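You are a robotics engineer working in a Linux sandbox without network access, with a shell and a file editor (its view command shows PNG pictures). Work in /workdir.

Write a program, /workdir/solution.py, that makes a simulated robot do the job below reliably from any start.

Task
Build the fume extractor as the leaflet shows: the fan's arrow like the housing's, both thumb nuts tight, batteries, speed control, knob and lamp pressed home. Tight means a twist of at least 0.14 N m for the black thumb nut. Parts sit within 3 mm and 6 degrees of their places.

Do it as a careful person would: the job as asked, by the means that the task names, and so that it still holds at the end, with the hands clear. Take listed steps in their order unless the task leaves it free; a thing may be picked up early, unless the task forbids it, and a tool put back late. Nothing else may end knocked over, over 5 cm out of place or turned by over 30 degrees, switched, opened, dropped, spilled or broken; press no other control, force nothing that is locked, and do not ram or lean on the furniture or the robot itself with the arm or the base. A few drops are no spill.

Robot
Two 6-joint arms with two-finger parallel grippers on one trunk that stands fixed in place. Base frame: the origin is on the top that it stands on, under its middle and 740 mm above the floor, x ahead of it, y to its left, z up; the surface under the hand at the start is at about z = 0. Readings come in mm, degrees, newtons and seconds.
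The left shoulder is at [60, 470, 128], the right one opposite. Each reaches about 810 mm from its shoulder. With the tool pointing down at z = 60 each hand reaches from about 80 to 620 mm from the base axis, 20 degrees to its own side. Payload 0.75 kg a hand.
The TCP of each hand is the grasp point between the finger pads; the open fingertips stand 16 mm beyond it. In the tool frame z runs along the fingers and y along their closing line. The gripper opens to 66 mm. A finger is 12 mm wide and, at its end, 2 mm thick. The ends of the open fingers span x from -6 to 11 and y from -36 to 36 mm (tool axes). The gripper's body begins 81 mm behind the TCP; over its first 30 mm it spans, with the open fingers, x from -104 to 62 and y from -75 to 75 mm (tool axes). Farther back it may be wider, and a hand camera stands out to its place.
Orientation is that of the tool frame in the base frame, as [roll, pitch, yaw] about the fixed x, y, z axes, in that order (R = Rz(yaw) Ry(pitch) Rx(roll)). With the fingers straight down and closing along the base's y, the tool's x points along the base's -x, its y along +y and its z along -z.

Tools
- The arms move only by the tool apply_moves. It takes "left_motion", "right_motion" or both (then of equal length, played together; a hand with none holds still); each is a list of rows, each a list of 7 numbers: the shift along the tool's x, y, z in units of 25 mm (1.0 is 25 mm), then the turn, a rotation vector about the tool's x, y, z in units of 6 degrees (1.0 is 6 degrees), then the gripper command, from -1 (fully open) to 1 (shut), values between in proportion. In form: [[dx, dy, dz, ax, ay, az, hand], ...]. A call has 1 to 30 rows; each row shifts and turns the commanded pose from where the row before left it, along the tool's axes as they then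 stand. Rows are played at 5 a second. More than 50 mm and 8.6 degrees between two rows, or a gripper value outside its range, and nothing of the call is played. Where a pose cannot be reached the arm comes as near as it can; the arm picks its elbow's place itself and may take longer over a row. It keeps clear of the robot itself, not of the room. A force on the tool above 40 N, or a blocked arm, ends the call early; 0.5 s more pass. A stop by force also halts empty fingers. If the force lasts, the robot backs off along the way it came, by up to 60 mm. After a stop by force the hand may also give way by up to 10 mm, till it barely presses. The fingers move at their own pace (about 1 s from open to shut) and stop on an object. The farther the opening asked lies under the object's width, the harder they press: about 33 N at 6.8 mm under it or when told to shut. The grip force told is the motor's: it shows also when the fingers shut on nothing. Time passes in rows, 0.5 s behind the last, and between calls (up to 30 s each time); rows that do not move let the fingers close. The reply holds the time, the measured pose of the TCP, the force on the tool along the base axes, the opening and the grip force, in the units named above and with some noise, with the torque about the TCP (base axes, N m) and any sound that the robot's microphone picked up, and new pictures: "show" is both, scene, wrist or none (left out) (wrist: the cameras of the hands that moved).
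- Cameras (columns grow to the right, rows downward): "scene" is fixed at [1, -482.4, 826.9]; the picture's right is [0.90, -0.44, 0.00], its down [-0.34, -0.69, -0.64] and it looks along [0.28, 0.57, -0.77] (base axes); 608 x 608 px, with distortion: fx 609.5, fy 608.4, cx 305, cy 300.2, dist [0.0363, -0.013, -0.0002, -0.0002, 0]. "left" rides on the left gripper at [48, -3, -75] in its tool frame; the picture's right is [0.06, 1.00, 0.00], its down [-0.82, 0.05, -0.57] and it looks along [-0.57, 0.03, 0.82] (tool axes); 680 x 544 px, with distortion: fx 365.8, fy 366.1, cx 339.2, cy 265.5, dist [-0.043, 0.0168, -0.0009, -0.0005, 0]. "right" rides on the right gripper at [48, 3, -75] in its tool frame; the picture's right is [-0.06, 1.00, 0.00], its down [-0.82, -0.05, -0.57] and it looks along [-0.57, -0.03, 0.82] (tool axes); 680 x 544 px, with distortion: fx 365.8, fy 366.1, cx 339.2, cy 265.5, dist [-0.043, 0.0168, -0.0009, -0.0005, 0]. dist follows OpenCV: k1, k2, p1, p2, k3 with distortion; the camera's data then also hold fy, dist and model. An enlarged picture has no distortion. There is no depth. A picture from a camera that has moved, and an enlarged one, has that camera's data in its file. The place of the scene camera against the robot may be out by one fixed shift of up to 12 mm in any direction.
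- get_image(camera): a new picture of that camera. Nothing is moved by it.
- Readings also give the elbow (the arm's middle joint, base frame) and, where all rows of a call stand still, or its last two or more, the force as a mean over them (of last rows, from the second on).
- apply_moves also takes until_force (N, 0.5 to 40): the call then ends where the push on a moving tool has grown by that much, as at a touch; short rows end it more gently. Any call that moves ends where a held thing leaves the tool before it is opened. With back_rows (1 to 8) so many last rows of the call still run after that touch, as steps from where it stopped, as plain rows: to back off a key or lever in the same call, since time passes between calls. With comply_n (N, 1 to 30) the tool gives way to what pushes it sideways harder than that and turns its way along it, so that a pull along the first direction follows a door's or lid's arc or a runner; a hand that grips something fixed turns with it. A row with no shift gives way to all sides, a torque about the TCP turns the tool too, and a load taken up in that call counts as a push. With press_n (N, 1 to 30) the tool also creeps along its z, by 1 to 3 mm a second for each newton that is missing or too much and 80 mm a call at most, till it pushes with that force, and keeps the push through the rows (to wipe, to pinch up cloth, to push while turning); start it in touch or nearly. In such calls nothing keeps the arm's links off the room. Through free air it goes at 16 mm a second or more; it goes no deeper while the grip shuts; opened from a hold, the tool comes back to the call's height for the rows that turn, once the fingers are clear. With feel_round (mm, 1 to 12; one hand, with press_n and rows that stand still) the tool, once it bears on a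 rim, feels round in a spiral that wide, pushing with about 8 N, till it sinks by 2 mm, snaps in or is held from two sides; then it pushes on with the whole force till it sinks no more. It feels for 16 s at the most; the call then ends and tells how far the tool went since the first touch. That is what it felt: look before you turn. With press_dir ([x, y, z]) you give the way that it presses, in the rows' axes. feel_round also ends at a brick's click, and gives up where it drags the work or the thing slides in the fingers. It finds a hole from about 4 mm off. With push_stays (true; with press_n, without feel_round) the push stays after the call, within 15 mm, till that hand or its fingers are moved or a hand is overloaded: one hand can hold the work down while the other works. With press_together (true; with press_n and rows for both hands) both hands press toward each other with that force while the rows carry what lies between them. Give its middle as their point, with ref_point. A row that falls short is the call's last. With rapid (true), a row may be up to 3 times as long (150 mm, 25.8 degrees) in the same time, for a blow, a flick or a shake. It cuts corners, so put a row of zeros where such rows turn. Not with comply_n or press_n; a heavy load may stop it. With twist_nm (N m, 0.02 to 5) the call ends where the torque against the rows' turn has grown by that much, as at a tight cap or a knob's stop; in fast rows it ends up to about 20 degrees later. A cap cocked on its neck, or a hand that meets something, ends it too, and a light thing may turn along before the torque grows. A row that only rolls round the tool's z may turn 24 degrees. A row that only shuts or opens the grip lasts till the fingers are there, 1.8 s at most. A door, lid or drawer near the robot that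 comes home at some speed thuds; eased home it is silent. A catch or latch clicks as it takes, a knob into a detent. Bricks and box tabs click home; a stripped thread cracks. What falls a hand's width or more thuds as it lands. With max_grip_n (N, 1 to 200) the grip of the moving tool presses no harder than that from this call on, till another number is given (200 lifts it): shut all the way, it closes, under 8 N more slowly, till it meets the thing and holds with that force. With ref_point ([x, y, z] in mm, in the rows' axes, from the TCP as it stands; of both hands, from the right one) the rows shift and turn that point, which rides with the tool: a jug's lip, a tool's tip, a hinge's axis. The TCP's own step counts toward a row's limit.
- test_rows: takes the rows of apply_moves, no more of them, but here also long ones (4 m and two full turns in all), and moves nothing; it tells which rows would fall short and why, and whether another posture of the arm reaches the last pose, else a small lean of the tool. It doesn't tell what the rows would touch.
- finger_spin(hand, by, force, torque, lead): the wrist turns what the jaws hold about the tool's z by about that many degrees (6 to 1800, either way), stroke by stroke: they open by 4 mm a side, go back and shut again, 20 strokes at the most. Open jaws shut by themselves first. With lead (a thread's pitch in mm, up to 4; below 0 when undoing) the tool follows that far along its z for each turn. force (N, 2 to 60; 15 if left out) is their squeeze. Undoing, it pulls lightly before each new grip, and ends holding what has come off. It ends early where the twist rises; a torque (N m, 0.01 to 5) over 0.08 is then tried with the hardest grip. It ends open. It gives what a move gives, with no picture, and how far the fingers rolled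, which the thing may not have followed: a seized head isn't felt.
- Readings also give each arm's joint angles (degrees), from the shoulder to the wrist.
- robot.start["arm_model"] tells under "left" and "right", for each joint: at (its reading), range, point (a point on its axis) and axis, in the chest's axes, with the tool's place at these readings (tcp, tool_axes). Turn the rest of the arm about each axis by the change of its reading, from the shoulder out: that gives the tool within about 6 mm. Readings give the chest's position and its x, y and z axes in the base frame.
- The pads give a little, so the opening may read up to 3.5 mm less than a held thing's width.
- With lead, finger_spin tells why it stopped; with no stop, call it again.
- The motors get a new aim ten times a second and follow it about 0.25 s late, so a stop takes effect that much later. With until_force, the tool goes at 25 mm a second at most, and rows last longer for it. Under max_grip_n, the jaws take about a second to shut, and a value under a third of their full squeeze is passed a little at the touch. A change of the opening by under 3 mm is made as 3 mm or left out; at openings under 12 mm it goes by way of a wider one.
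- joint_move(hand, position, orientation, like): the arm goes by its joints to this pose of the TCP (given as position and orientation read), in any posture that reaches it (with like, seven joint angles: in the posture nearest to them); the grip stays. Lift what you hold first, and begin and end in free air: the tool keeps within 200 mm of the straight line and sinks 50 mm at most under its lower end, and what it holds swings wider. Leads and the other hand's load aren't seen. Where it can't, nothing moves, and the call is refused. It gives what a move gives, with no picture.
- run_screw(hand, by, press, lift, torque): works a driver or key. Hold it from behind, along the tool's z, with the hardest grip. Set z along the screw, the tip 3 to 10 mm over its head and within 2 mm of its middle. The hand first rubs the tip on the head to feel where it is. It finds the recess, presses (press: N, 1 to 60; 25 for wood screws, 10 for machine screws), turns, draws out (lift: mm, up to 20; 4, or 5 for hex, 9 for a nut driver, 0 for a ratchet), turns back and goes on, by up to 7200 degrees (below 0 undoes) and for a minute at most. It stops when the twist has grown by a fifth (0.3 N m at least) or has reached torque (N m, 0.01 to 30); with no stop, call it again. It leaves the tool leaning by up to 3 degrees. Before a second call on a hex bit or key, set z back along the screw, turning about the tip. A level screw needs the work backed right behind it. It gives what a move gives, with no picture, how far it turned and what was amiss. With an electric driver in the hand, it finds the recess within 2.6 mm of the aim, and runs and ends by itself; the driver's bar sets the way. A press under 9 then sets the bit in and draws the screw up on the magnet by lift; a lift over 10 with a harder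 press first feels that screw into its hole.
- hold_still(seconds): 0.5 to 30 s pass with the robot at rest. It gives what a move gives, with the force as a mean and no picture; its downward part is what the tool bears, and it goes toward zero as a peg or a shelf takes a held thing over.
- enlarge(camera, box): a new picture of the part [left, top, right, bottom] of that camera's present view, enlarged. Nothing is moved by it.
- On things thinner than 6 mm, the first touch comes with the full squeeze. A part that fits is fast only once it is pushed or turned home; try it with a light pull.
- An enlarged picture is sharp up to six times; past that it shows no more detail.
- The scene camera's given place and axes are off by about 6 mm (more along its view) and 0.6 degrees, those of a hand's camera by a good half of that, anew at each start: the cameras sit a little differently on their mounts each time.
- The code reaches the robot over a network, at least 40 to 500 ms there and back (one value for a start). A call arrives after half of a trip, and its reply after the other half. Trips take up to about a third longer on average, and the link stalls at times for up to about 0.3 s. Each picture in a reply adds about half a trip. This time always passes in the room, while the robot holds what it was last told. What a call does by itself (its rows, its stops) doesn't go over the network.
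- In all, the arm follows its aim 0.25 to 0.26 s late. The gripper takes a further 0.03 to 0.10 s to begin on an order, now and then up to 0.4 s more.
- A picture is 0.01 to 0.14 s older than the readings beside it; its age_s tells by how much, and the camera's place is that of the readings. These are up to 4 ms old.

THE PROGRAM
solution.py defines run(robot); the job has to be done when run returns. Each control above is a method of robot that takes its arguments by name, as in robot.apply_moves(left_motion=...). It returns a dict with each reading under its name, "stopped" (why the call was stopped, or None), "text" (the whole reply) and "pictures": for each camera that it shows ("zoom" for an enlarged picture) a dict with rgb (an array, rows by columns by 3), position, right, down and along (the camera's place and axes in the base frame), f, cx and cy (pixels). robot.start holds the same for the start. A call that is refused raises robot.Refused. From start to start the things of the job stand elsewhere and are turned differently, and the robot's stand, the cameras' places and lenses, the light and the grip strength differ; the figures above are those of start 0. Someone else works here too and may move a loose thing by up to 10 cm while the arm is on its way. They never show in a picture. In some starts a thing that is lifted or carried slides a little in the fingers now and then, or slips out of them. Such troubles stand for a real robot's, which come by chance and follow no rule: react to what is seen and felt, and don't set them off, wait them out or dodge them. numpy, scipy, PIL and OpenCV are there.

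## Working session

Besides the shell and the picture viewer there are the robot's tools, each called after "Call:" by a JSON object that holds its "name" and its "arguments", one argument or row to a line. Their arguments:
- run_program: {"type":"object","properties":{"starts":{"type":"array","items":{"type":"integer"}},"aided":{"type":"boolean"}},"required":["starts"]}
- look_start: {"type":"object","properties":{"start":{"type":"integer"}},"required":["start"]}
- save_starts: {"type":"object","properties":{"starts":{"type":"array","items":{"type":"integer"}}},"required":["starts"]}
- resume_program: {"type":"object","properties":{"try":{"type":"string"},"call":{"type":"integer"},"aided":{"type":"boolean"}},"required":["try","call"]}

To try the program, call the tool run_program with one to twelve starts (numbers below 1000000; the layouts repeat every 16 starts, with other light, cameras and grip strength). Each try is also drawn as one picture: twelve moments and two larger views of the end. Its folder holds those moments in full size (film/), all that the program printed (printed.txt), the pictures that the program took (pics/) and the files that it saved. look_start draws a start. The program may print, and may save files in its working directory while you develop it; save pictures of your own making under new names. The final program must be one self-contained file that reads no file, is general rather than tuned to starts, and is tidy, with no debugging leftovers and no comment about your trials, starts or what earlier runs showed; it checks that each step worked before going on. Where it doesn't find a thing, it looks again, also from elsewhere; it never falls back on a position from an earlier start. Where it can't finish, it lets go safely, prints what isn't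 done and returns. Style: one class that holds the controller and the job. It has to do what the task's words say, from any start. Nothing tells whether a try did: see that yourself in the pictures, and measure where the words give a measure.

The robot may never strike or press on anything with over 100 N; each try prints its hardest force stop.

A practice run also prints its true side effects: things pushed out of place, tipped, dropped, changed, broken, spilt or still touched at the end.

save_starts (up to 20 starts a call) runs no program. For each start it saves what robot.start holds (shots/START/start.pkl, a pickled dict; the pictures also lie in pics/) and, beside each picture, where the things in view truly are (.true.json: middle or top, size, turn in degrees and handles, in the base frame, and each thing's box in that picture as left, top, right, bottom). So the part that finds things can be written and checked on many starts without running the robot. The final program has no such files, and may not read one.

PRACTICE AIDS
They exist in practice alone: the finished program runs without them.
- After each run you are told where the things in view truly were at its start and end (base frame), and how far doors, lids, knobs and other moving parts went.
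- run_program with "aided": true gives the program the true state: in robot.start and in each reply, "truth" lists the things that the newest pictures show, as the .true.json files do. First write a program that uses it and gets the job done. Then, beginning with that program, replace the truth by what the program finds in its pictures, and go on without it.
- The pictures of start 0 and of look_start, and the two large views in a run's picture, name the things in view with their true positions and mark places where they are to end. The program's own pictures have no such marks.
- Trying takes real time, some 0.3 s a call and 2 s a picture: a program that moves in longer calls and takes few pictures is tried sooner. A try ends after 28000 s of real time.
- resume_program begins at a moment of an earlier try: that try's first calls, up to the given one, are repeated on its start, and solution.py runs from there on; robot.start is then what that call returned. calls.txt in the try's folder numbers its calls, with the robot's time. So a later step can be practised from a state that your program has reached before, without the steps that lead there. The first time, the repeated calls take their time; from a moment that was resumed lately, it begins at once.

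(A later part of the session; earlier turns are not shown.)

```bash
cd /workdir; cat src/00* src/10_maths.py src/20_solids.py src/30_models.py 2>/dev/null
```

```text
"""Builds the fume extractor: finds the parts with the cameras, plans the grasps and fits part after part."""
import contextlib
import functools
import itertools
from types import SimpleNamespace as Record

import cv2
import numpy as np
from scipy import ndimage, optimize
from scipy.spatial import cKDTree
from scipy.spatial.transform import Rotation

# ---------------------------------------------------------------- poses (4 x 4 matrices, mm and degrees)

RAD = np.pi / 180
X, Y, Z = np.eye(3)


def unit(v):
    return v / np.maximum(np.linalg.norm(v, axis=-1, keepdims=True), 1e-12)


def turn(vector):
    return cv2.Rodrigues(np.asarray(vector, float) * RAD)[0]


def turn_vector(rotation):
    return Rotation.from_matrix(rotation[:3, :3]).as_rotvec() / RAD


def pose(place=(0, 0, 0), rotation=None):
    result = np.eye(4)
    result[:3, 3] = place
    if rotation is not None:
        result[:3, :3] = rotation
    return result


def turned(vector):
    return pose(rotation=turn(vector))


def inverse(a):
    return pose(-a[:3, :3].T @ a[:3, 3], a[:3, :3].T)


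def carry(a, points):
    return np.asarray(points, float) @ a[:3, :3].T + a[:3, 3]


def shifted(a, by):
    return pose(by) @ a


def nudged(a, step, pivot=None):
    """Pose a, turned by step[3:] about the pivot (its own origin if none) and shifted by step[:3]."""
    pivot = a[:3, 3] if pivot is None else pivot
    rotation = turn(step[3:])
    return pose(pivot - rotation @ pivot + step[:3], rotation) @ a


def difference(a, b, pivot=None):
    """The step that nudges b onto a."""
    pivot = b[:3, 3] if pivot is None else pivot
    change = a @ inverse(b)
    return np.r_[carry(change, pivot) - pivot, turn_vector(change)]


def angle_between(a, b):
    return np.arccos(np.clip(unit(a) @ unit(b), -1, 1)) / RAD


def swing(a, b):
    """The smallest rotation that takes direction a to direction b."""
    axis = np.cross(a, b)
    if np.linalg.norm(axis) < 1e-9:
        axis = np.cross(a, [0.36, 0.48, 0.8])
    return turn(unit(axis) * angle_between(a, b))


# ---------------------------------------------------------------- solids

TONES = {
    "board": (150, 185, 150), "table": (195, 190, 185), "housing": (72, 76, 84), "black": (28, 27, 26),
    "yellow": (225, 175, 20), "orange": (225, 110, 25), "red": (205, 45, 35), "blue": (45, 105, 185),
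    "white": (235, 230, 215), "green": (55, 185, 65), "steel": (185, 180, 172),
}
TONE = {name: index for index, name in enumerate(TONES)}
TONE_RGB = np.array(list(TONES.values()), float)


def rectangle(x0, x1, y0, y1, z):
    return np.array([[x0, y0, z], [x1, y0, z], [x1, y1, z], [x0, y1, z]], float)


def circle(radius, z, x=0.0, y=0.0, count=36):
    angles = np.arange(count) * 2 * np.pi / count
    return np.c_[x + radius * np.cos(angles), y + radius * np.sin(angles), np.full(count, float(z))]


def loft(rings, tone, traced=True):
    """A convex solid through a stack of rings. Rings of many corners make it round."""
    rings = np.array(rings, float)
    middle = rings.reshape(-1, 3).mean(0)
    onward = np.roll(rings, -1, axis=1)

    def outward(normals, points):
        return unit(normals) * np.where(((points - middle) * normals).sum(-1, keepdims=True) < 0, -1, 1)

    centres = (rings[:-1] + rings[1:] + onward[:-1] + onward[1:]) / 4
    sides = outward(np.cross(onward[1:] - rings[:-1], rings[1:] - onward[:-1]), centres)
    ends = rings[[0, -1]].mean(1)
    caps = outward(np.cross(rings[[0, -1]] - ends[:, None], onward[[0, -1]] - ends[:, None]).sum(1), ends)
    count = rings.shape[1]
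    smooth = count > 12
    faces = np.concatenate([np.broadcast_to(caps[0], (1, count, 3)), sides, np.broadcast_to(caps[1], (1, count, 3))])
    around = np.stack([rings, onward, faces[:-1], faces[1:]], 2).reshape(-1, 4, 3)
    along = np.stack([rings[:-1], rings[1:], np.roll(sides, 1, axis=1), sides], 2).reshape(-1, 4, 3)
    skip = 3 if smooth else 1
    normals = np.vstack([sides[:, ::skip].reshape(-1, 3), caps])
    offsets = (normals * np.vstack([centres[:, ::skip].reshape(-1, 3), ends])).sum(1)
    edges = np.concatenate([around, along]) if traced else np.zeros((0, 4, 3))
    return Record(planes=np.c_[normals, offsets], edges=edges, tone=TONE[tone], corners=rings.reshape(-1, 3),
                  smooth=(np.arange(len(edges)) >= len(around)) & smooth, mark=False)


def box(x0, x1, y0, y1, z0, z1, tone, traced=True):
    return loft([rectangle(x0, x1, y0, y1, z0), rectangle(x0, x1, y0, y1, z1)], tone, traced)


def block(levels, tone, x=0.0, y=0.0):
    """A solid through rectangles given as (half length, half width, height)."""
    return loft([rectangle(x - a, x + a, y - b, y + b, z) for a, b, z in levels], tone)


def lathe(levels, tone, x=0.0, y=0.0, traced=True):
    """A round solid through circles given as (radius, height)."""
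    return loft([circle(r, z, x, y) for r, z in levels], tone, traced)


def mark(outline, normal, tone):
    """A flat patch of another colour on a face: a print, a hole or an inlay."""
    outline = np.array(outline, float)
    piece = loft([outline, outline + 0.06 * np.asarray(normal)], tone)
    piece.edges = piece.edges[len(outline):2 * len(outline)]
    piece.smooth, piece.mark = piece.smooth[:len(outline)], True
    return piece


def moved(piece, a):
    normals = piece.planes[:, :3] @ a[:3, :3].T
    edges = piece.edges @ a[:3, :3].T
    edges[:, :2] += a[:3, 3]
    return Record(planes=np.c_[normals, piece.planes[:, 3] + normals @ a[:3, 3]], edges=edges, tone=piece.tone,
                  corners=carry(a, piece.corners), smooth=piece.smooth, mark=piece.mark)


def shape(pieces, spacing=2.0):
    """Joins pieces into one rigid shape, with points spaced along its edges."""
    edges = np.concatenate([p.edges for p in pieces])
    owner = np.concatenate([np.full(len(p.edges), i) for i, p in enumerate(pieces)])
    lengths = np.linalg.norm(edges[:, 1] - edges[:, 0], axis=1)
    smooth = np.concatenate([p.smooth for p in pieces])
    counts = np.maximum(1, np.round(lengths / np.maximum(spacing, lengths / 60))).astype(int)
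    which = np.repeat(np.arange(len(edges)), counts)
    share = np.concatenate([(np.arange(n) + 0.5) / n for n in counts] + [np.zeros(0)])
    start, end = edges[which, 0], edges[which, 1]
    corners = np.vstack([p.corners for p in pieces])
    marks = np.array([p.mark for p in pieces])
    return Record(
        pieces=pieces, edges=edges, which=which, share=share,
        points=start + (end - start) * share[:, None], tangents=unit(end - start), faces=edges[which, 2:],
        owner=owner[which], smooth=smooth[which], marks=marks, tones=np.array([p.tone for p in pieces]),
        weights=np.minimum(1, lengths / counts / spacing)[which],
        planes=np.vstack([p.planes for p in pieces]), starts=np.cumsum([0] + [len(p.planes) for p in pieces[:-1]]),
        corners=corners, low=corners.min(0), high=corners.max(0))


def ray_hits(form, origin, rays):
    """For each ray and piece, the multiple of the ray at which it enters the piece (infinite for a miss)."""
    normals = form.planes[:, :3].astype(np.float32)
    room = (form.planes[:, 3] - form.planes[:, :3] @ origin).astype(np.float32)
    rate = normals @ rays.T.astype(np.float32)
    rate[rate == 0] = 1e-9
    reach = room[:, None] / rate
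    enter = np.maximum.reduceat(np.where(rate < 0, reach, -np.inf), form.starts)
    leave = np.minimum.reduceat(np.where(rate > 0, reach, np.inf), form.starts)
    return np.where((enter < leave) & (enter > 0), enter, np.inf).T


def cast(bodies, origin, rays):
    """Follows rays through (shape, pose) bodies: the multiple of each ray at its hit, the tone and the body."""
    nearest = np.full(len(rays), np.inf)
    tones, found = np.full(len(rays), -1), np.full(len(rays), -1)
    square = (rays * rays).sum(1)
    for index, (form, where) in enumerate(bodies):
        middle = carry(where, (form.low + form.high) / 2) - origin
        radius = np.linalg.norm(form.high - form.low) / 2
        close = np.flatnonzero(middle @ middle - (rays @ middle) ** 2 / square < radius ** 2)
        if len(close):
            hits = ray_hits(form, carry(inverse(where), origin), rays[close] @ where[:3, :3])
            piece = hits.argmin(1)
            reach = hits[np.arange(len(close)), piece]
            better = reach < nearest[close]
            close = close[better]
            nearest[close], tones[close], found[close] = reach[better], form.tones[piece[better]], index
    return nearest, tones, found


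# ---------------------------------------------------------------- the things of the job
# The site frame has its origin on the table under the middle of the duct, and its y along the duct.
# A part's frame has its origin in the middle of its foot, and the site's axes once the part is fitted.

BOARD = Record(x0=-135.0, x1=144.0, y0=-380.0, y1=400.0, top=8.0)
FLOOR, WALL_TOP, LID_TOP, SHELF_TOP, STUD_TOP, STUD_X, SHELF_X = 14.0, 94.0, 114.0, 18.0, 126.0, 44.5, -78.0
SLOTS = [(55, 4), (38, 8), (19, 16), (-1, 12), (-28, 25), (-55, 4)]
HOLDERS = [(-55, 152, 25), (-55, 210, 12), (-55, 262, 16), (-55, 310, 8), (-55, 355, 4), (60, 355, 4)]
HOLDER_FLOOR = 12.0
PAD, TIP = np.array([4.0, 0.0, 11.0]), np.array([4.5, 0.0, 15.5])


def arrow(length, where):
    """A yellow arrow that points along -y, printed on the xy plane of the given pose."""
    shaft = rectangle(-0.115, 0.115, -0.07, 0.5, 0)
    head = np.array([[-0.29, -0.07, 0], [0.29, -0.07, 0], [0, -0.5, 0]])
    return [mark(carry(where, outline * length), where[:3, 2], "yellow") for outline in (shaft, head)]


def pocket(y, half_x, half_y, top):
    walls = []
    for side, (near, half) in enumerate([(half_x, half_y), (half_y, half_x)] * 2):
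        rings = [rectangle(near + lead, near + 3.3, -half - 3.3, half + 3.3, z)
                 for lead, z in ((0, SHELF_TOP), (0, top - 1.5), (3, top))]
        walls.append(moved(loft(rings, "housing"), pose((SHELF_X, y, 0), turn(Z * 90 * side))))
    return walls


def site_pieces():
    """The work board with its holders, and the housing that sits on it."""
    top = BOARD.top
    pieces = [box(BOARD.x0, BOARD.x1, BOARD.y0, BOARD.y1, 0, top, "board"),
              mark(rectangle(-128.6, -115.5, -348.7, -276.3, top), Z, "yellow"),
              box(-114, -105.3, -35, 35, top, 15, "black"), box(51.5, 60.1, -35, 35, top, 15, "black"),
              lathe([(9, top), (9, 20)], "black", -23, -280),
              box(-40.6, 40.6, -62, 62, top, FLOOR, "housing"), box(-105, -51, -88, 88, top, SHELF_TOP, "housing"),
              lathe([(8, SHELF_TOP), (8, 30)], "steel", SHELF_X, -70), mark(circle(2.9, 30, SHELF_X, -70), Z, "black"),
              *pocket(72, 19.3, 10.3, 39.7), *pocket(30, 19.3, 10.3, 39.7), *pocket(-22, 13.3, 15.3, 27.7),
              *arrow(47.5, pose((-51, -0.5, 69.5), turn(-90 * Y)))]
    pieces += [box(x - 44.4, x + 44.4, y - t / 2 - 4.3, y + t / 2 + 4.3, top, 25.4, "black") for x, y, t in HOLDERS]
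    pieces += [box(25.5, 74.5, y - 15.5, y + 15.5, top, 19.4, "black") for y in (-155, -220)]
    ends = [62] + [y + side * (t / 2 + 0.3) for y, t in SLOTS for side in (1, -1)] + [-62]
    for side in (-1, 1):
        pieces += [box(-10, 40, side * 62.1, side * 71, top, 15, "black"),
                   box(side * 40.6, side * 51, -62, 62, top, WALL_TOP, "housing"),
                   lathe([(2.5, WALL_TOP), (2.5, STUD_TOP - 1), (1.5, STUD_TOP)], "steel", side * STUD_X)]
        pieces += [loft([rectangle(side * 35.5, side * 40.6, low + lead, high - lead, z)
                         for lead, z in ((0, FLOOR), (0, WALL_TOP - 2), (1.5, WALL_TOP))], "housing")
                   for high, low in zip(ends[::2], ends[1::2])]
        x = SHELF_X + 8 * side
        pieces += [mark(rectangle(x - 2.1, x + 2.1, y - 3.2, y + 3.2, SHELF_TOP), Z, "yellow") for y in (72, 30)]
    return pieces


SITE = shape(site_pieces())
TABLE = shape([box(-900, 900, -900, 900, -20, 0, "table", False)])
FIXED = [(SITE, np.eye(4)), (TABLE, np.eye(4))]


def finger_section(z, opening):
    """A finger's extent along the tool's x and y at a height z of the tool frame."""
    levels = [-60, -50, -36, 15.5]
    return (np.interp(z, levels, [-29, -29, -22, -1]), np.interp(z, levels, [29, 29, 19, 10]),
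            opening / 2 + np.interp(z, [-60, 15.5], [6, -0.5]), opening / 2 + np.interp(z, levels, [28, 26, 23, 1.5]))


def finger_shape(opening):
    """What the fingers hide from the hand's camera."""
    def ring(z, side):
        x0, x1, y0, y1 = finger_section(z, opening)
        return rectangle(x0 - 1, x1 + 1, side * (y0 - 1.2), side * (y1 + 1), z + 0.7)
    return shape([loft([ring(a, side), ring(b, side)], "black", False)
                  for side in (-1, 1) for a, b in ((-75, -50), (-50, -36), (-36, 15.5))])


@functools.lru_cache(64)
def gripper_points(opening):
    """Points on the gripper in the tool frame, each with the class of the margin that it needs."""
    def grid(x0, x1, y0, y1, z, spacing):
        xs, ys = (np.linspace(a, b, 2 + int(abs(b - a) / spacing)) for a, b in ((x0, x1), (y0, y1)))
        return [(x, y, z) for x in xs for y in ys if x in (x0, x1) or y in (y0, y1) or spacing > 10]
    tips, fingers, body = [], [], []
    for group, heights, spacing in ((tips, (15.5, 11, 6, 0), 4), (fingers, (-8, -16, -25, -36, -48, -60), 9)):
        for z, side in itertools.product(heights, (-1, 1)):
            x0, x1, y0, y1 = finger_section(z, opening)
            group += grid(x0, x1, side * y0, side * y1, z, spacing)
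    for x0, x1, half, heights in ((-20, 20, 76, (-80, -103)), (-20, 20, 30, (-60,)),
                                  (30, 62, 10, (-72, -95)), (-107, -30, 23, (-92, -135)),
                                  (-37, 25, 37, (-135, -170, -205, -235))):
        for z in heights:
            body += grid(x0, x1, -half, half, z, 22)
    return np.array(tips + fingers + body), np.repeat([0, 1, 2], [len(tips), len(fingers), len(body)])


def spins(step, axis=Z):
    return [turned(axis * angle) for angle in range(0, 360, step)]


def pinch(point, axis, width, cost=0.0, pad=PAD):
    """All grasps of a point with the fingers closing along an axis: the tool's pose in the part's frame, width and cost."""
    tools = [pose(point, swing(Y, side * axis) @ turn(Y * angle)) @ pose(-pad)
             for side in (1, -1) for angle in np.arange(0, 360, 7.5)]
    return [(tool, width, cost) for tool in tools]


def make_kind(name, pieces, tone, grasps, twins, entry, stands, lies=(), leans=(), lookalikes=None):
    """A sort of part. Twins are turns that leave it as it was, and lookalikes those that do so but for its
    marks. It may be set down as in stands, and be found so or as in lies and leans. Entry is the height over
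    its seat at which it first meets its guides."""
    form = shape(pieces, 1.5)
    middle = (form.low + form.high) / 2
    tools, widths, costs = (np.array(column) for column in zip(*grasps))
    free = np.zeros(len(tools), bool)
    for width in set(widths):
        points = np.einsum("gij,pj->gpi", tools[widths == width, :3, :3], gripper_points(width + 2)[0])
        points = (points + tools[widths == width, None, :3, 3]).astype(np.float32)
        free[widths == width] = np.all([((points @ p.planes[:, :3].T - p.planes[:, 3]).max(-1) > 0).all(-1)
                                        for p in pieces if not p.mark], 0)
    free &= np.einsum("gci,gi->gc", form.corners - tools[:, None, :3, 3], tools[:, :3, 2]).min(1) > -28
    rests, lookalikes = [turned(rest) for rest in (*stands, *lies, *leans)], np.array(lookalikes or twins)
    layouts = np.array([spin @ rest for rest in rests for spin in spins(15)])
    likeness = np.einsum("aij,tjk,bik->abt", layouts[:, :3, :3], lookalikes[:, :3, :3], layouts[:, :3, :3]).max(-1)
    return Record(name=name, form=form, middle=middle, tone=tone, tools=tools[free], widths=widths[free],
                  costs=costs[free],
                  twins=np.array(twins), lookalikes=lookalikes, round=len(twins) > 4, entry=entry,
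                  rests=rests, stands=len(stands), flat_rests=len(stands) + len(lies),
                  lies=layouts[~np.tril(likeness > 2.99, -1).any(1)], radius=np.linalg.norm(form.high - middle),
                  size=np.clip(np.median(form.high - form.low), 18, 50))


def plate(name, thickness, tone, medium=None):
    half, tab = thickness / 2, min(thickness, 8)
    pieces = [box(-40, 40, -half, half, 0, 80, tone), box(-11, 11, -tab / 2, tab / 2, 80, 94, tone)]
    if medium:
        face = rectangle(-34, 34, 6, 74, 0)[:, [0, 2, 1]]
        pieces += [mark(face + side * half * Y, side * Y, medium) for side in (-1, 1)]
    grasps = pinch((0, 0, 87.5), Y, tab, 15) + pinch((0, 0, 87), X, 22) + [
        grasp for side in (-1, 1) for corner in (1.0, 8.0)
        for grasp in pinch((0, side * (tab / 2 - 0.8), 86), X, 22, 25 - thickness, np.array([corner, 0, 14]))]
    return make_kind(name, pieces, tone, grasps, spins(180), WALL_TOP - FLOOR, stands=[90 * X], lies=[0 * X])


def fan_kind():
    pieces = [box(-40, 40, -12.5, 12.5, 0, 80, "black"), *arrow(20, pose((0, 0, 80)))]
    for side, radius, tone in ((1, 37.3, "black"), (-1, 37.3, "black"), (1, 15, "black"), (-1, 12, "yellow")):
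        centre = [0, side * (12.5 + 0.05 * (radius < 20)), 40]
        pieces.append(mark(circle(radius, 0)[:, [0, 2, 1]] + centre, side * Y, tone))
    quarters = [pose(40 * Z) @ spin @ pose(-40 * Z) for spin in spins(90, Y)]
    grasps = [grasp for quarter in quarters for place in ((0, 0, 70), (25, 0, 65))
              for grasp in pinch(carry(quarter, place), Y, 25, place[0] / 3)]
    return make_kind("fan", pieces, "black", grasps, spins(360), WALL_TOP - FLOOR,
                     stands=[0 * Y, 90 * Y, -90 * Y], lies=[180 * Y, 90 * X, -90 * X],
                     lookalikes=[quarter @ flip for quarter in quarters for flip in spins(180)])


FAN = fan_kind()
FLEECE = plate("fleece filter", 8, "white")
PLEATED = plate("pleated filter", 16, "blue", "black")
CARBON = plate("carbon filter", 12, "red", "black")
GRILLE = plate("grille", 4, "steel")
LID = make_kind(
    "lid", [box(-51, 51, -62, 62, 0, 20, "orange"), block([(6.8, 38.8, 34), (6.8, 38.8, 42), (5, 37, 44)], "black"),
            *[box(-6.6, 6.6, side * 27.6, side * 36.5, 20, 34, "black") for side in (-1, 1)],
            *[mark(circle(2.9, 20, side * STUD_X), Z, "black") for side in (-1, 1)]],
    "orange", pinch((0, 0, 38.5), X, 14), spins(180), STUD_TOP - WALL_TOP, stands=[0 * X])
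NUT = make_kind(
    "thumb nut", [lathe([(10.5, 0), (10.5, 12)], "black"), mark(circle(2.7, 12), Z, "black"),
                  mark(circle(2.7, 0), -Z, "black")],
    "black", pinch((0, 0, 6), Y, 21, pad=np.array([2.0, 0, 12])) + pinch((0, 0, 6), Z, 12),
    [spin @ flip for flip in (np.eye(4), pose(12 * Z, turn(180 * Y))) for spin in spins(15)], STUD_TOP - LID_TOP,
    stands=[0 * X], lies=[90 * Y], leans=[25 * Y, 48 * Y])
BATTERY = make_kind(
    "battery", [block([(18, 9, 0), (19, 10, 1), (19, 10, 62.3)], "yellow"), box(-19, 19, -10, 10, 62.3, 70, "black")],
    "yellow", pinch((0, 0, 59), Y, 20) + [
        grasp for z, cost in ((48, 0), (22, 0), (35, 3), (61, 5), (9, 5)) for y in (0, 7, -7)
        for grasp in pinch((0, y, z), X, 38, cost + abs(y))],
    spins(180), 39.7 - SHELF_TOP, stands=[0 * X, 90 * X], lies=[90 * Y, 180 * X])
CONTROL = make_kind(
    "speed control", [block([(12, 14, 0), (13, 15, 1), (13, 15, 26)], "white"), lathe([(4.8, 26), (4.8, 29.7)], "steel"),
                      lathe([(3, 29.7), (3, 40.3), (2.3, 41)], "steel")],
    "white", [grasp for axis, across, width in ((Y, X, 30), (X, Y, 26)) for aside in (0, 7, -7)
              for grasp in pinch(19 * Z + aside * across, axis, width, abs(aside))] + [
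        grasp for angle in (0, 45, 90, 135) for grasp in pinch(36.5 * Z, turn(angle * Z) @ X, 6, 4)],
    spins(180), 27.7 - SHELF_TOP, stands=[0 * X, 90 * Y], lies=[90 * X])
LAMP = make_kind(
    "lamp", [lathe([(1.9, 0), (2.5, 0.6), (2.5, 12)], "steel"), lathe([(6.2, 12), (7.1, 13), (7.1, 38)], "black"),
             lathe([(8.3, 38), (9, 38.7), (9, 51.5), (6.4, 54)], "green")],
    "green", pinch((0, 0, 27), Y, 14.2) + pinch((0, 0, 45), Y, 18), spins(15), 30 - SHELF_TOP,
    stands=[86 * Y], lies=[180 * Y])
KNOB = make_kind(
    "knob", [lathe([(9.7, 0), (9.7, 15), (9, 16)], "red"), mark(circle(8.9, 16), Z, "white")],
    "red", pinch((0, 0, 9), Y, 19.5), spins(15), 11.0, stands=[0 * X, 90 * Y], lies=[180 * Y])

PUSH_FITS = [BATTERY, CONTROL, LAMP, KNOB]
STEPS = [(FAN, (0, -28, FLOOR)), (FLEECE, (0, 38, FLOOR)), (PLEATED, (0, 19, FLOOR)), (CARBON, (0, -1, FLOOR)),
         (GRILLE, (0, 55, FLOOR)), (GRILLE, (0, -55, FLOOR)), (LID, (0, 0, WALL_TOP)),
         (NUT, (STUD_X, 0, LID_TOP)), (NUT, (-STUD_X, 0, LID_TOP)),
         (BATTERY, (SHELF_X, 30, SHELF_TOP)), (BATTERY, (SHELF_X, 72, SHELF_TOP)),
         (CONTROL, (SHELF_X, -22, SHELF_TOP)), (LAMP, (SHELF_X, -70, SHELF_TOP)), (KNOB, (SHELF_X, -22, 48))]
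```

```bash
cd /workdir; cat src/40_vision.py src/45_finding.py
```

```text
# ---------------------------------------------------------------- pictures and edge fitting

def make_view(picture):
    """A picture with its lens; at is the camera's pose as the robot gives it."""
    axes = np.c_[picture["right"], picture["down"], picture["along"]]
    u, _, v = np.linalg.svd(axes)
    rgb = np.asarray(picture["rgb"])
    return Record(rgb=rgb, smooth=cv2.GaussianBlur(rgb.astype(np.float32), (0, 0), 0.7),
                  at=pose(picture["position"], u @ v), size=np.array(rgb.shape[1::-1]),
                  focal=np.array([picture["f"], picture.get("fy", picture["f"])], float),
                  centre=np.array([picture["cx"], picture["cy"]], float),
                  lens=np.array(picture.get("dist", np.zeros(5)), float), blockers=[],
                  slopes=None, masks=None, ground=None)


def distort(view, flat):
    k1, k2, p1, p2, k3 = view.lens
    x, y = flat[..., 0], flat[..., 1]
    r2 = np.minimum(x * x + y * y, 2.0)
    scale = 1 + r2 * (k1 + r2 * (k2 + r2 * k3))
    return np.stack([x * scale + 2 * p1 * x * y + p2 * (r2 + 2 * x * x),
                     y * scale + p1 * (r2 + 2 * y * y) + 2 * p2 * x * y], -1)


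def project(view, points):
    local = (np.asarray(points, float) - view.at[:3, 3]) @ view.at[:3, :3]
    return distort(view, local[..., :2] / np.maximum(local[..., 2:], 1e-3)) * view.focal + view.centre


def rays_through(view, pixels):
    wanted = (np.asarray(pixels, float) - view.centre) / view.focal
    flat = wanted.copy()
    for _ in range(5):
        flat += wanted - distort(view, flat)
    return np.concatenate([flat, np.ones(flat.shape[:-1] + (1,))], -1) @ view.at[:3, :3].T


def in_picture(view, pixels, margin=0.0):
    return ((pixels >= margin) & (pixels <= view.size - 1 - margin)).all(-1)


def colours_at(view, pixels):
    grid = pixels.astype(np.float32).reshape(len(pixels), -1, 2)
    found = cv2.remap(view.smooth, grid, None, cv2.INTER_LINEAR, borderMode=cv2.BORDER_REPLICATE)
    return found.reshape(pixels.shape[:-1] + (3,))


def trace(view, form, where, others=(), limit=900):
    """The edge points of a shape that a view should show, with the change of colour across each."""
    eye = view.at[:3, 3]
    local_eye = carry(inverse(where), eye)
    facing = np.einsum("nkj,nj->nk", form.faces, unit(local_eye - form.points))
    front = facing > 0
    rim = front[:, 0] != front[:, 1]
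    printed = form.marks[form.owner]
    crease = front.all(1) & ~form.smooth & ((form.faces[:, 0] * form.faces[:, 1]).sum(1) < 0.9)
    chosen = np.flatnonzero(np.where(printed, facing[:, 1] > 0.15, rim | crease))
    pixels = project(view, carry(where, form.points[chosen]))
    chosen = chosen[in_picture(view, pixels, 4)]
    chosen = chosen[::1 + len(chosen) // (2 * limit)]
    points, tangents = carry(where, form.points[chosen]), form.tangents[chosen] @ where[:3, :3].T
    pixels = project(view, points)
    along = project(view, points + 0.1 * tangents) - pixels
    depth = (points - eye) @ view.at[:3, 2]
    length = np.linalg.norm(along, axis=1) * 10 * depth / view.focal[0]
    normals = unit(along)[:, ::-1] * [1, -1]
    bodies = [(form, where), *others]
    sides = np.stack([pixels - 0.8 * normals, pixels + 0.8 * normals])
    reach, tones, found = (a.reshape(2, -1) for a in cast(bodies, eye, rays_through(view, sides).reshape(-1, 3)))
    gap = reach - depth
    slack = 1.0 + 4 * depth / view.focal[0]
    own = (found == 0) & (np.abs(gap) < 3 * slack)
    seen = (gap.min(0) > -3 * slack) & own.any(0) & (length > 0.25) & ((gap > -0.3 * slack) | own).all(0)
    differ = tones[0] != tones[1]
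    seen &= differ | (np.abs(gap).max(0) > 4 * slack) | (crease[chosen] & own.all(0))
    if view.blockers:
        wide = np.stack([pixels - 3 * normals, pixels + 3 * normals])
        blocked = cast(view.blockers, eye, rays_through(view, wide).reshape(-1, 3))[0].reshape(2, -1)
        seen &= (blocked > depth).all(0)
    known = differ & (tones >= 0).all(0)
    change = np.where(known[:, None], TONE_RGB[tones[1]] - TONE_RGB[tones[0]], 0)
    strength = np.linalg.norm(change, axis=1)
    weights = form.weights[chosen] * np.minimum(length, 1) * np.where(differ, 1.0, 0.6)
    return Record(index=chosen[seen], local=form.points[chosen][seen], normals=normals[seen], pixels=pixels[seen],
                  change=(unit(change) * (strength > 70)[:, None])[seen], weights=weights[seen],
                  plain=(~differ)[seen], tones=tones.T[seen], own=own.T[seen])


def edge_profiles(view, edges, reach):
    """How strongly the picture shows the expected edge at half-pixel steps across each edge point."""
    steps = np.arange(-reach - 0.5, reach + 0.75, 0.5)
    line = edges.pixels[:, None] + steps[None, :, None] * edges.normals[:, None]
    aside = edges.normals[:, None, ::-1] * [1, -1]
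    colours = (colours_at(view, line) + colours_at(view, line + aside) + colours_at(view, line - aside)) / 3
    slope = (colours[:, 2:] - colours[:, :-2]) * (90 / (colours[:, 1:-1].mean(-1, keepdims=True) + 40)) ** 0.25
    signed = np.einsum("nsc,nc->ns", slope, edges.change)
    size = np.linalg.norm(slope, axis=-1)
    return steps[1:-1], np.where(edges.change.any(1)[:, None], np.where(signed > 0.3 * size, size, 0), size)


def edge_peaks(steps, profiles):
    """The local maxima of the profiles: their places to a fraction of a pixel, and their heights."""
    left, middle, right = profiles[:, :-2], profiles[:, 1:-1], profiles[:, 2:]
    peak = (middle >= left) & (middle > right) & (middle > 2.5)
    places = steps[1:-1] + 0.25 * (left - right) / np.minimum(left - 2 * middle + right, -1e-6) * peak
    return places, np.where(peak, middle, 0)


def edge_jacobian(view, points, normals, pivot):
    """How far a nudge about the pivot moves each point across its edge, in pixels."""
    local = (points - view.at[:3, 3]) @ view.at[:3, :3]
    across = normals * view.focal / local[:, 2:]
    push = np.c_[across, -(across * local[:, :2]).sum(1) / local[:, 2]] @ view.at[:3, :3].T
    return np.c_[push, np.cross(points - pivot, push) * RAD]


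def fit(views, form, where, spread, others=(), prior=None, pivot=None, reaches=(6, 3), limit=900):
    """Refines a shape's pose till its edges lie on those of the views. Spread holds it to the prior pose."""
    prior = where if prior is None else prior
    pivot = carry(where, (form.low + form.high) / 2) if pivot is None else pivot
    spread = np.asarray(spread, float)
    hold = np.diag(spread ** -2) if spread.ndim == 1 else spread
    result = Record(pose=where, score=0.0, count=0.0, information=np.zeros((6, 6)), pivot=pivot, matches=[])
    for reach in reaches:
        traces = []
        for view in views:
            edges = trace(view, form, where, others, limit)
            if len(edges.index):
                traces.append((view, edges, *edge_peaks(*edge_profiles(view, edges, reach + 1))))
        if not traces:
            return result
        for width in np.geomspace(0.6 * reach, max(0.2 * reach, 0.6), 5):
            information, pull, hits, count, matches = np.zeros((6, 6)), np.zeros(6), 0.0, 0.0, []
            for view, edges, places, heights in traces:
                points = carry(where, edges.local)
                now = ((project(view, points) - edges.pixels) * edges.normals).sum(1)
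                off = places - now[:, None]
                value = heights / (heights + 12) * np.exp(-0.5 * (off / (1.5 * width)) ** 2)
                rows, best = np.arange(len(now)), value.argmax(1)
                miss, height = off[rows, best], heights[rows, best]
                sure = height / (height + np.where(edges.plain, 3, 8))
                weight = edges.weights * sure / (1 + (miss / width) ** 2) ** 2
                jacobian = edge_jacobian(view, points, edges.normals, pivot)
                information += jacobian.T @ (jacobian * weight[:, None])
                pull += jacobian.T @ (weight * miss)
                hits += edges.weights @ (np.minimum(1, 1.5 * sure) * np.exp(-0.5 * miss ** 2))
                count += edges.weights.sum()
                matches.append(Record(view=view, edges=edges, miss=miss, weight=weight, now=now))
            step = np.linalg.solve(information + hold, pull - hold @ difference(where, prior, pivot))
            where = nudged(where, step, pivot)
        result = Record(pose=where, score=hits / count, count=count, information=information, pivot=pivot,
                        matches=matches)
    return result


def slope_maps(view):
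    """For eight directions, how clearly an edge across that direction passes near each pixel."""
    if view.slopes is None:
        dx, dy = (cv2.Sobel(view.smooth, cv2.CV_32F, *order, scale=0.125) for order in ((1, 0), (0, 1)))
        xx, xy, yy = (cv2.GaussianBlur((a * b).sum(-1), (0, 0), 0.8) for a, b in ((dx, dx), (dx, dy), (dy, dy)))
        size = np.sqrt(xx + yy)
        clear = np.clip(size / (size + 6) - 0.2, 0, None) / (xx + yy + 1e-3)
        view.slopes = np.stack([
            cv2.GaussianBlur(cv2.dilate(clear * np.maximum((xx - yy) * np.cos(a) + 2 * xy * np.sin(a), 0)
                                        .astype(np.float32), np.ones((3, 3))), (0, 0), 1.0)
            for a in np.arange(8) * np.pi / 4])
    return view.slopes


def directions(normals):
    return np.round(np.arctan2(normals[:, 1], normals[:, 0]) * 8 / np.pi).astype(int) % 8


def slid(maps, layers, pixels, weights, reach):
    """For every shift within reach, the weighted sum that some pixels collect from maps padded by that reach."""
    total = np.zeros((2 * reach + 1, 2 * reach + 1), np.float32)
    pixels = np.round(pixels).astype(int).clip(0, np.array(maps.shape[:0:-1]) - 2 * reach - 1)
    for layer, (u, v), weight in zip(layers.tolist(), pixels.tolist(), weights.tolist()):
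        total += weight * maps[layer, v:v + 2 * reach + 1, u:u + 2 * reach + 1]
    return total


def sweep(view, form, where, others, reach, rolls=(0,), scales=(1,), keep=3):
    """Slides a shape's outline over the picture; returns the poses at which it matches best."""
    edges = trace(view, form, where, others, 300)
    if len(edges.index) < 8:
        return []
    maps = np.pad(slope_maps(view), ((0, 0), (reach, reach), (reach, reach)), constant_values=0.15)
    middle = edges.pixels.mean(0)
    found = []
    for roll, scale in itertools.product(rolls, scales):
        spin = turn([0, 0, roll])[:2, :2]
        total = slid(maps, directions(edges.normals @ spin.T), (edges.pixels - middle) @ spin.T * scale + middle,
                     edges.weights, reach)
        for v, u in np.argwhere(total == ndimage.maximum_filter(total, 9)):
            found.append((total[v, u], roll, scale, np.array([u, v]) - reach))
    found.sort(key=lambda item: -item[0])
    eye, poses, taken = view.at[:3, 3], [], []
    ray = unit(rays_through(view, middle))
    distance = np.linalg.norm(carry(where, edges.local).mean(0) - eye)
    for _, roll, scale, shift in found:
        if all(np.abs(shift - other).max() > 4 for other in taken):
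            taken.append(shift)
            rotation = swing(ray, unit(rays_through(view, middle + shift))) @ turn(ray * roll)
            poses.append(pose(eye - rotation @ eye, rotation) @ shifted(where, ray * distance * (1 / scale - 1)))
            if len(poses) == keep:
                break
    return poses


# ---------------------------------------------------------------- finding things in pictures

def tone_masks(view):
    """For each tone, the pixels that could show it."""
    if view.masks is None:
        hue, colour, value = cv2.split(cv2.cvtColor(view.smooth / 255, cv2.COLOR_RGB2HSV))
        value = value / max(np.percentile(value, 80), 0.45)

        def hues(low, high, least, darkest=0.2):
            return ((hue - low) % 360 < (high - low) % 360) & (colour > least) & (value > darkest)
        board = hues(75, 175, 0.12, 0.36) & (colour < 0.5)
        pale = (colour < 0.36) & (value > 0.42) & ~board
        grey = (colour < 0.5) | (value < 0.22)
        masks = dict(board=board, table=pale, white=pale, steel=pale | (value > 0.25) & ~board,
                     housing=grey & (value < 0.75), black=grey & (value < 0.5) & ~board, yellow=hues(36, 62, 0.55),
                     orange=hues(13, 36, 0.6), red=hues(340, 22, 0.55, 0.15), blue=hues(195, 235, 0.42),
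                     green=hues(95, 150, 0.5))
        view.masks = np.stack([masks[name] for name in TONES])
    return view.masks


def hull(pixels):
    return cv2.convexHull(np.clip(pixels, -2e3, 3e3).astype(np.float32))[:, 0]


def grown(mask, by):
    return cv2.dilate(mask.astype(np.uint8), np.ones((2 * by + 1,) * 2, np.uint8)) > 0


def explained(view, bodies):
    """The pixels that show the fingers, the bare ground or a known body."""
    masks = tone_masks(view)
    if view.ground is None:
        grid = np.stack(np.meshgrid(*(np.arange(0, n, 4) + 1.5 for n in view.size)), -1)
        eye, rays = view.at[:3, 3], rays_through(view, grid)
        x, y, _ = np.moveaxis(eye + rays * (BOARD.top / 2 - eye[2]) / np.minimum(rays[..., 2:], -1e-3), -1, 0)
        hidden = np.isfinite(cast(view.blockers, eye, rays.reshape(-1, 3))[0]).reshape(x.shape)
        hidden, board, table = (cv2.resize(grown(mask, 1).astype(np.uint8), tuple(view.size)) > 0
                                for mask in (hidden, inside_board(x, y) > -3, inside_board(x, y) < 3))
        pale = masks[TONE["table"]] & table & ~hidden
        cream = np.log(view.smooth + 10) @ np.array([2.0, 0.5, -1.5], np.float32)
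        usual = cv2.blur(cream * pale, (91, 91)) / (cv2.blur(pale.astype(np.float32), (91, 91)) + 1e-4)
        view.ground = hidden | board & masks[TONE["board"]] | pale & (cv2.blur(cream, (3, 3)) < usual + 0.14)
    cover = np.zeros(masks.shape, np.uint8)
    for form, where in bodies:
        for piece in form.pieces:
            corners = carry(where, piece.corners)
            if piece.tone > TONE["table"] and ((corners - view.at[:3, 3]) @ view.at[:3, 2]).min() > 5:
                outline = np.round(hull(project(view, corners))).astype(np.int32)
                cv2.fillConvexPoly(cover[piece.tone], outline, 1)
                cv2.polylines(cover[piece.tone], [outline], True, 1, 5)
    return view.ground | (cover & masks).any(0)


def inside_board(x, y):
    return np.minimum(np.minimum(x - BOARD.x0, BOARD.x1 - x), np.minimum(y - BOARD.y0, BOARD.y1 - y))


def ground_level(place):
    return BOARD.top * (inside_board(place[..., 0], place[..., 1]) > 0)


def set_down(kind, lie, place, level=None):
    """The pose of a part that is turned as given, has its middle over a place and touches the ground."""
    rotation = lie[:3, :3]
    level = ground_level(np.asarray(place)) if level is None else level
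    x, y, _ = np.r_[place[:2], 0] - rotation @ kind.middle
    return pose((x, y, level - (kind.form.corners @ rotation[2]).min()), rotation)


def unhidden(view, places, bodies, margin):
    """Which of the places a view has in its picture with nothing in front of them."""
    rays = places - view.at[:3, 3]
    seen = (rays @ view.at[:3, 2] > 25) & in_picture(view, project(view, places), margin)
    seen[seen] = cast([*view.blockers, *bodies], view.at[:3, 3], rays[seen])[0] > 0.98
    return seen


def filled(sums, pixels, half):
    """The share of set pixels in squares around some pixels, from a mask's integral picture."""
    (u0, v0), (u1, v1) = (np.round(pixels + side * half[:, None]).clip(0, np.array(sums.shape[::-1]) - 1).astype(int).T
                          for side in (-1, 1))
    return (sums[v1, u1] - sums[v0, u1] - sums[v1, u0] + sums[v0, u0]) / np.maximum((u1 - u0) * (v1 - v0), 1)


def likely_places(views, kind, others):
    """Places at which the views agree that something new of a kind's tone lies, each with its share of the votes."""
    grid = np.stack(np.meshgrid(np.arange(-330.0, 196, 5), np.arange(-470.0, 471, 5)), -1)
    places = np.dstack([grid, ground_level(grid) + kind.size / 2]).reshape(-1, 3)
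    votes, voters = np.zeros(len(places)), np.full(len(places), 0.25)
    for view in views:
        novel = tone_masks(view)[TONE[kind.tone]] & view.novel
        sums = cv2.integral(cv2.morphologyEx(novel.astype(np.uint8), cv2.MORPH_OPEN, np.ones((2, 2), np.uint8)))
        seen = unhidden(view, places, others, 3)
        rays = places[seen] - view.at[:3, 3]
        pixels, scale = project(view, places[seen]), view.focal[0] / (rays @ view.at[:3, 2])
        inner, outer = (filled(sums, pixels, half * scale) for half in (0.55 * kind.size, 1.3 * kind.radius + 6))
        excess = np.maximum(inner - 1.5 * outer, 0)
        weights = np.minimum(1, (300 / np.linalg.norm(rays, axis=1)) ** 3)
        votes[seen] += weights * excess / (excess + 0.08)
        voters[seen] += weights
    share = cv2.GaussianBlur((votes / voters).reshape(grid.shape[:2]), (0, 0), kind.size / 20)
    peaks = np.flatnonzero((share == ndimage.maximum_filter(share, 1 + 2 * int(kind.size / 7))) & (share > 0.12))
    return sorted(zip(places[peaks], share.ravel()[peaks]), key=lambda item: -item[1])


def guesses(view, kind, place, keep):
    """The resting poses near a place in which a part would best explain a view."""
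    eye = view.at[:3, 3]
    reach = int((8 + 0.6 * kind.radius) * view.focal[0] / np.linalg.norm(place - eye))
    gains = np.where(tone_masks(view), view.novel, -1.0).astype(np.float32)
    border = ((0, 0), (reach, reach), (reach, reach))
    gains, slopes = np.pad(gains, border), np.pad(slope_maps(view) - 0.2, border)
    ranked = []
    for lie in kind.lies:
        where = set_down(kind, lie, place)
        pixels = project(view, carry(where, kind.form.corners))
        grid = np.stack(np.meshgrid(*np.linspace(pixels.min(0), pixels.max(0), 14).T), -1).reshape(-1, 2)
        tones = cast([(kind.form, where)], eye, rays_through(view, grid))[1]
        hit = (tones >= 0) & in_picture(view, grid)
        edges = trace(view, kind.form, where, (), 60)
        cell = np.ptp(pixels, axis=0).prod() / 13 ** 2
        total = (slid(gains, tones[hit], grid[hit], np.full(hit.sum(), np.sqrt(cell / max(hit.sum(), 1))), reach)
                 + slid(slopes, directions(edges.normals), edges.pixels,
                        edges.weights * np.sqrt(cell * hit.sum()) * 2 / max(edges.weights.sum(), 1e-6), reach))
        middle = carry(where, kind.middle)
        ray = rays_through(view, project(view, middle) + np.unravel_index(total.argmax(), total.shape)[::-1] - reach)
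        ranked.append((total.max(), shifted(where, eye + ray * (middle[2] - eye[2]) / ray[2] - middle)))
    chosen = []
    for _, where in sorted(ranked, key=lambda item: -item[0]):
        if len(chosen) < keep and not any(alike(kind, where, other, 25) for other in chosen):
            chosen.append(where)
    return chosen


def nearest_twin(kind, where, other, twins=None):
    """Of the poses that put a part's body where it is, the one that is turned most like another."""
    options = where @ (kind.twins if twins is None else twins)
    return options[(options[:, :3, :3] * other[:3, :3]).sum((1, 2)).argmax()]


def alike(kind, a, b, degrees):
    return np.linalg.norm(difference(nearest_twin(kind, a, b, kind.lookalikes), b)[3:]) < degrees


def agreement(view, form, where, others):
    """How well a view's colours agree with a shape at a pose, and the share of the shape that is in sight."""
    corners = carry(where, form.corners)
    if ((corners - view.at[:3, 3]) @ view.at[:3, 2]).min() < 5:
        return 0.0, 0.0
    pixels = project(view, corners)
    grid = np.stack(np.meshgrid(*np.linspace(pixels.min(0), pixels.max(0), 56).T), -1).reshape(-1, 2)
    rays = rays_through(view, grid)
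    reach, tones, _ = cast([(form, where)], view.at[:3, 3], rays)
    hit = np.isfinite(reach)
    seen = hit & in_picture(view, grid)
    seen[seen] = cast([*others, *view.blockers], view.at[:3, 3], rays[seen])[0] > reach[seen] - 2
    if not seen.any():
        return 0.0, 0.0
    u, v = np.round(grid[seen]).astype(int).T
    counts = np.bincount(tones[seen], minlength=len(TONES))
    hits = np.bincount(tones[seen], tone_masks(view)[tones[seen], v, u], len(TONES))
    return (hits / np.sqrt(np.maximum(counts, 1))).sum() / np.sqrt(counts).sum(), seen.sum() / hit.sum()


def judged(views, kind, where, others, spread, reaches=(6, 3)):
    """A part's pose fitted to views, with a figure from 0 to 1 for how well they bear it out."""
    result = fit(views, kind.form, where, spread, others, reaches=reaches, limit=250)
    colours, shares = np.array([agreement(view, kind.form, result.pose, others) for view in views]).T
    result.share = shares.max()
    result.quality = result.score * (colours @ shares / max(shares.sum(), 1e-6)) ** 2 * min(1.0, 2.5 * result.share)
    return result


def levelled(kind, where):
    """The pose of a part that lies about so, if it lies flat on the board or the table."""
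    up = where[2, :3]
    ups = np.array([rest[2, :3] @ twin[:3, :3] for rest in kind.rests[:kind.flat_rests] for twin in kind.twins])
    best = ups[(ups @ up).argmax()]
    if kind.round:
        best = np.r_[unit(up[:2] + 1e-9) * np.linalg.norm(best[:2]), best[2]]
    return set_down(kind, pose(rotation=swing(where[:3, :3] @ best, Z) @ where[:3, :3]), carry(where, kind.middle))


def locate(views, kind, where, others, reaches=(6, 3)):
    """Fits a loose part: flat on the ground, unless the views clearly say otherwise."""
    free = judged(views, kind, where, others, [5, 5, 2.5, 8, 8, 10], reaches)
    flat = judged(views, kind, levelled(kind, free.pose), others, [3, 3, 0.05, 0.05, 0.05, 5], reaches[-2:])
    corners = carry(flat.pose, kind.form.corners)
    on_rim = abs(inside_board(corners[:, 0], corners[:, 1]).clip(-6, 6).mean()) < 5.9
    return flat if flat.quality > free.quality - (0.03 if on_rim else 0.2) else free


def views_of(views, kind, place, others, count):
    """The views that show a part at a place best: from nearby, and with little in front of it."""
    around = place + np.vstack([circle(0.7 * kind.radius, 0.3 * kind.size, count=8), [0, 0, 0.3 * kind.size]])
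    worth = np.array([unhidden(view, around, others, 3).mean() ** 3 / np.linalg.norm(place - view.at[:3, 3])
                      for view in views])
    return [views[i] for i in np.argsort(-worth)[:count] if worth[i] > 0.15 * worth.max()]


def search(views, kind, others, count=1):
    """The best places at which the views show parts of a kind that are not among the known bodies."""
    found = []

    def weigh(where):
        near = views_of(views, kind, carry(where, kind.middle), others, 3)
        return locate(near, kind, where, others, (5 + kind.radius / 8, 5, 3)) if near else Record(quality=0.0)

    for view in views:
        view.novel = ~explained(view, others)
    for place, share in likely_places(views, kind, others)[:count + 4]:
        if sum(result.quality > 0.45 for result in found) >= count:
            break
        tries = [weigh(where) for view in views_of(views, kind, place, others, 2)
                 for where in guesses(view, kind, place, 2)]
        for result in sorted((result for result in tries if result.quality > 0.1), key=lambda r: -r.quality)[:1]:
            strayed = np.linalg.norm((carry(result.pose, kind.middle) - place)[:2]) > kind.radius + 5
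            result.quality *= min(1.0, share / 0.4) * (0.6 if strayed else 1.0)
            found.append(result)
        found.sort(key=lambda result: -result.quality)
        middles = [carry(result.pose, kind.middle) for result in found]
        found = [result for i, result in enumerate(found)
                 if all(np.linalg.norm(middles[i] - middle) > 0.7 * kind.size for middle in middles[:i])]
    return found


def arrow_turn(views, kind, where, others):
    """Of the poses that put a part's body where it is, the one whose yellow marks the views show, and by how
    many square mm of yellow it beats the next."""
    options = where @ kind.lookalikes
    scores = np.zeros(len(options))
    for view in views:
        pixels = project(view, carry(where, kind.form.corners))
        low, high = pixels.min(0).clip(0, view.size - 1), pixels.max(0).clip(0, view.size - 1)
        grid = np.stack(np.meshgrid(*np.linspace(low, high, 110).T), -1).reshape(-1, 2)
        rays = rays_through(view, grid)
        reach = cast([(kind.form, where)], view.at[:3, 3], rays)[0]
        seen = reach < cast([*others, *view.blockers], view.at[:3, 3], rays)[0]
        u, v = np.round(grid[seen]).astype(int).T
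        areas = np.prod((high - low) / 110 / view.focal) * reach[seen] ** 2
        worth = np.where(tone_masks(view)[TONE["yellow"], v, u], 1.0, -0.7) * areas
        scores += [worth @ (cast([(kind.form, o)], view.at[:3, 3], rays[seen])[1] == TONE["yellow"]) for o in options]
    return options[scores.argmax()], scores.max() - np.sort(scores)[-2]


def rough_site(view):
    """The site's pose in the base frame, from where the scene picture shows the green board."""
    cell = 5.0
    xs, ys = np.arange(-300, 1000, cell), np.arange(-800, 800, cell)
    pixels = project(view, np.stack([*np.meshgrid(xs, ys), np.full((len(ys), len(xs)), BOARD.top)], -1))
    u, v = np.moveaxis(np.round(pixels).clip(0, view.size - 1).astype(int), -1, 0)
    masks = tone_masks(view)
    seen = (1.0 * masks[TONE["board"], v, u] - masks[TONE["table"], v, u]) * in_picture(view, pixels)
    span = np.arange(-460, 461, cell)
    grid = np.stack(np.meshgrid(span, span), -1)
    best = (-np.inf, None)
    for yaw in np.arange(-45, 46, 1.5):
        x, y = np.moveaxis(grid @ turn(yaw * Z)[:2, :2], -1, 0)
        pattern = np.where(inside_board(x, y) > 0, 1.0, -1.0 * (inside_board(x, y) > -40))
        match = cv2.matchTemplate(seen.astype(np.float32), pattern.astype(np.float32), cv2.TM_CCORR)
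        _, value, _, (column, row) = cv2.minMaxLoc(match)
        if value > best[0]:
            best = (value, pose((xs[column] + 460, ys[row] + 460, 0), turn(yaw * Z)))
    return best[1]
```

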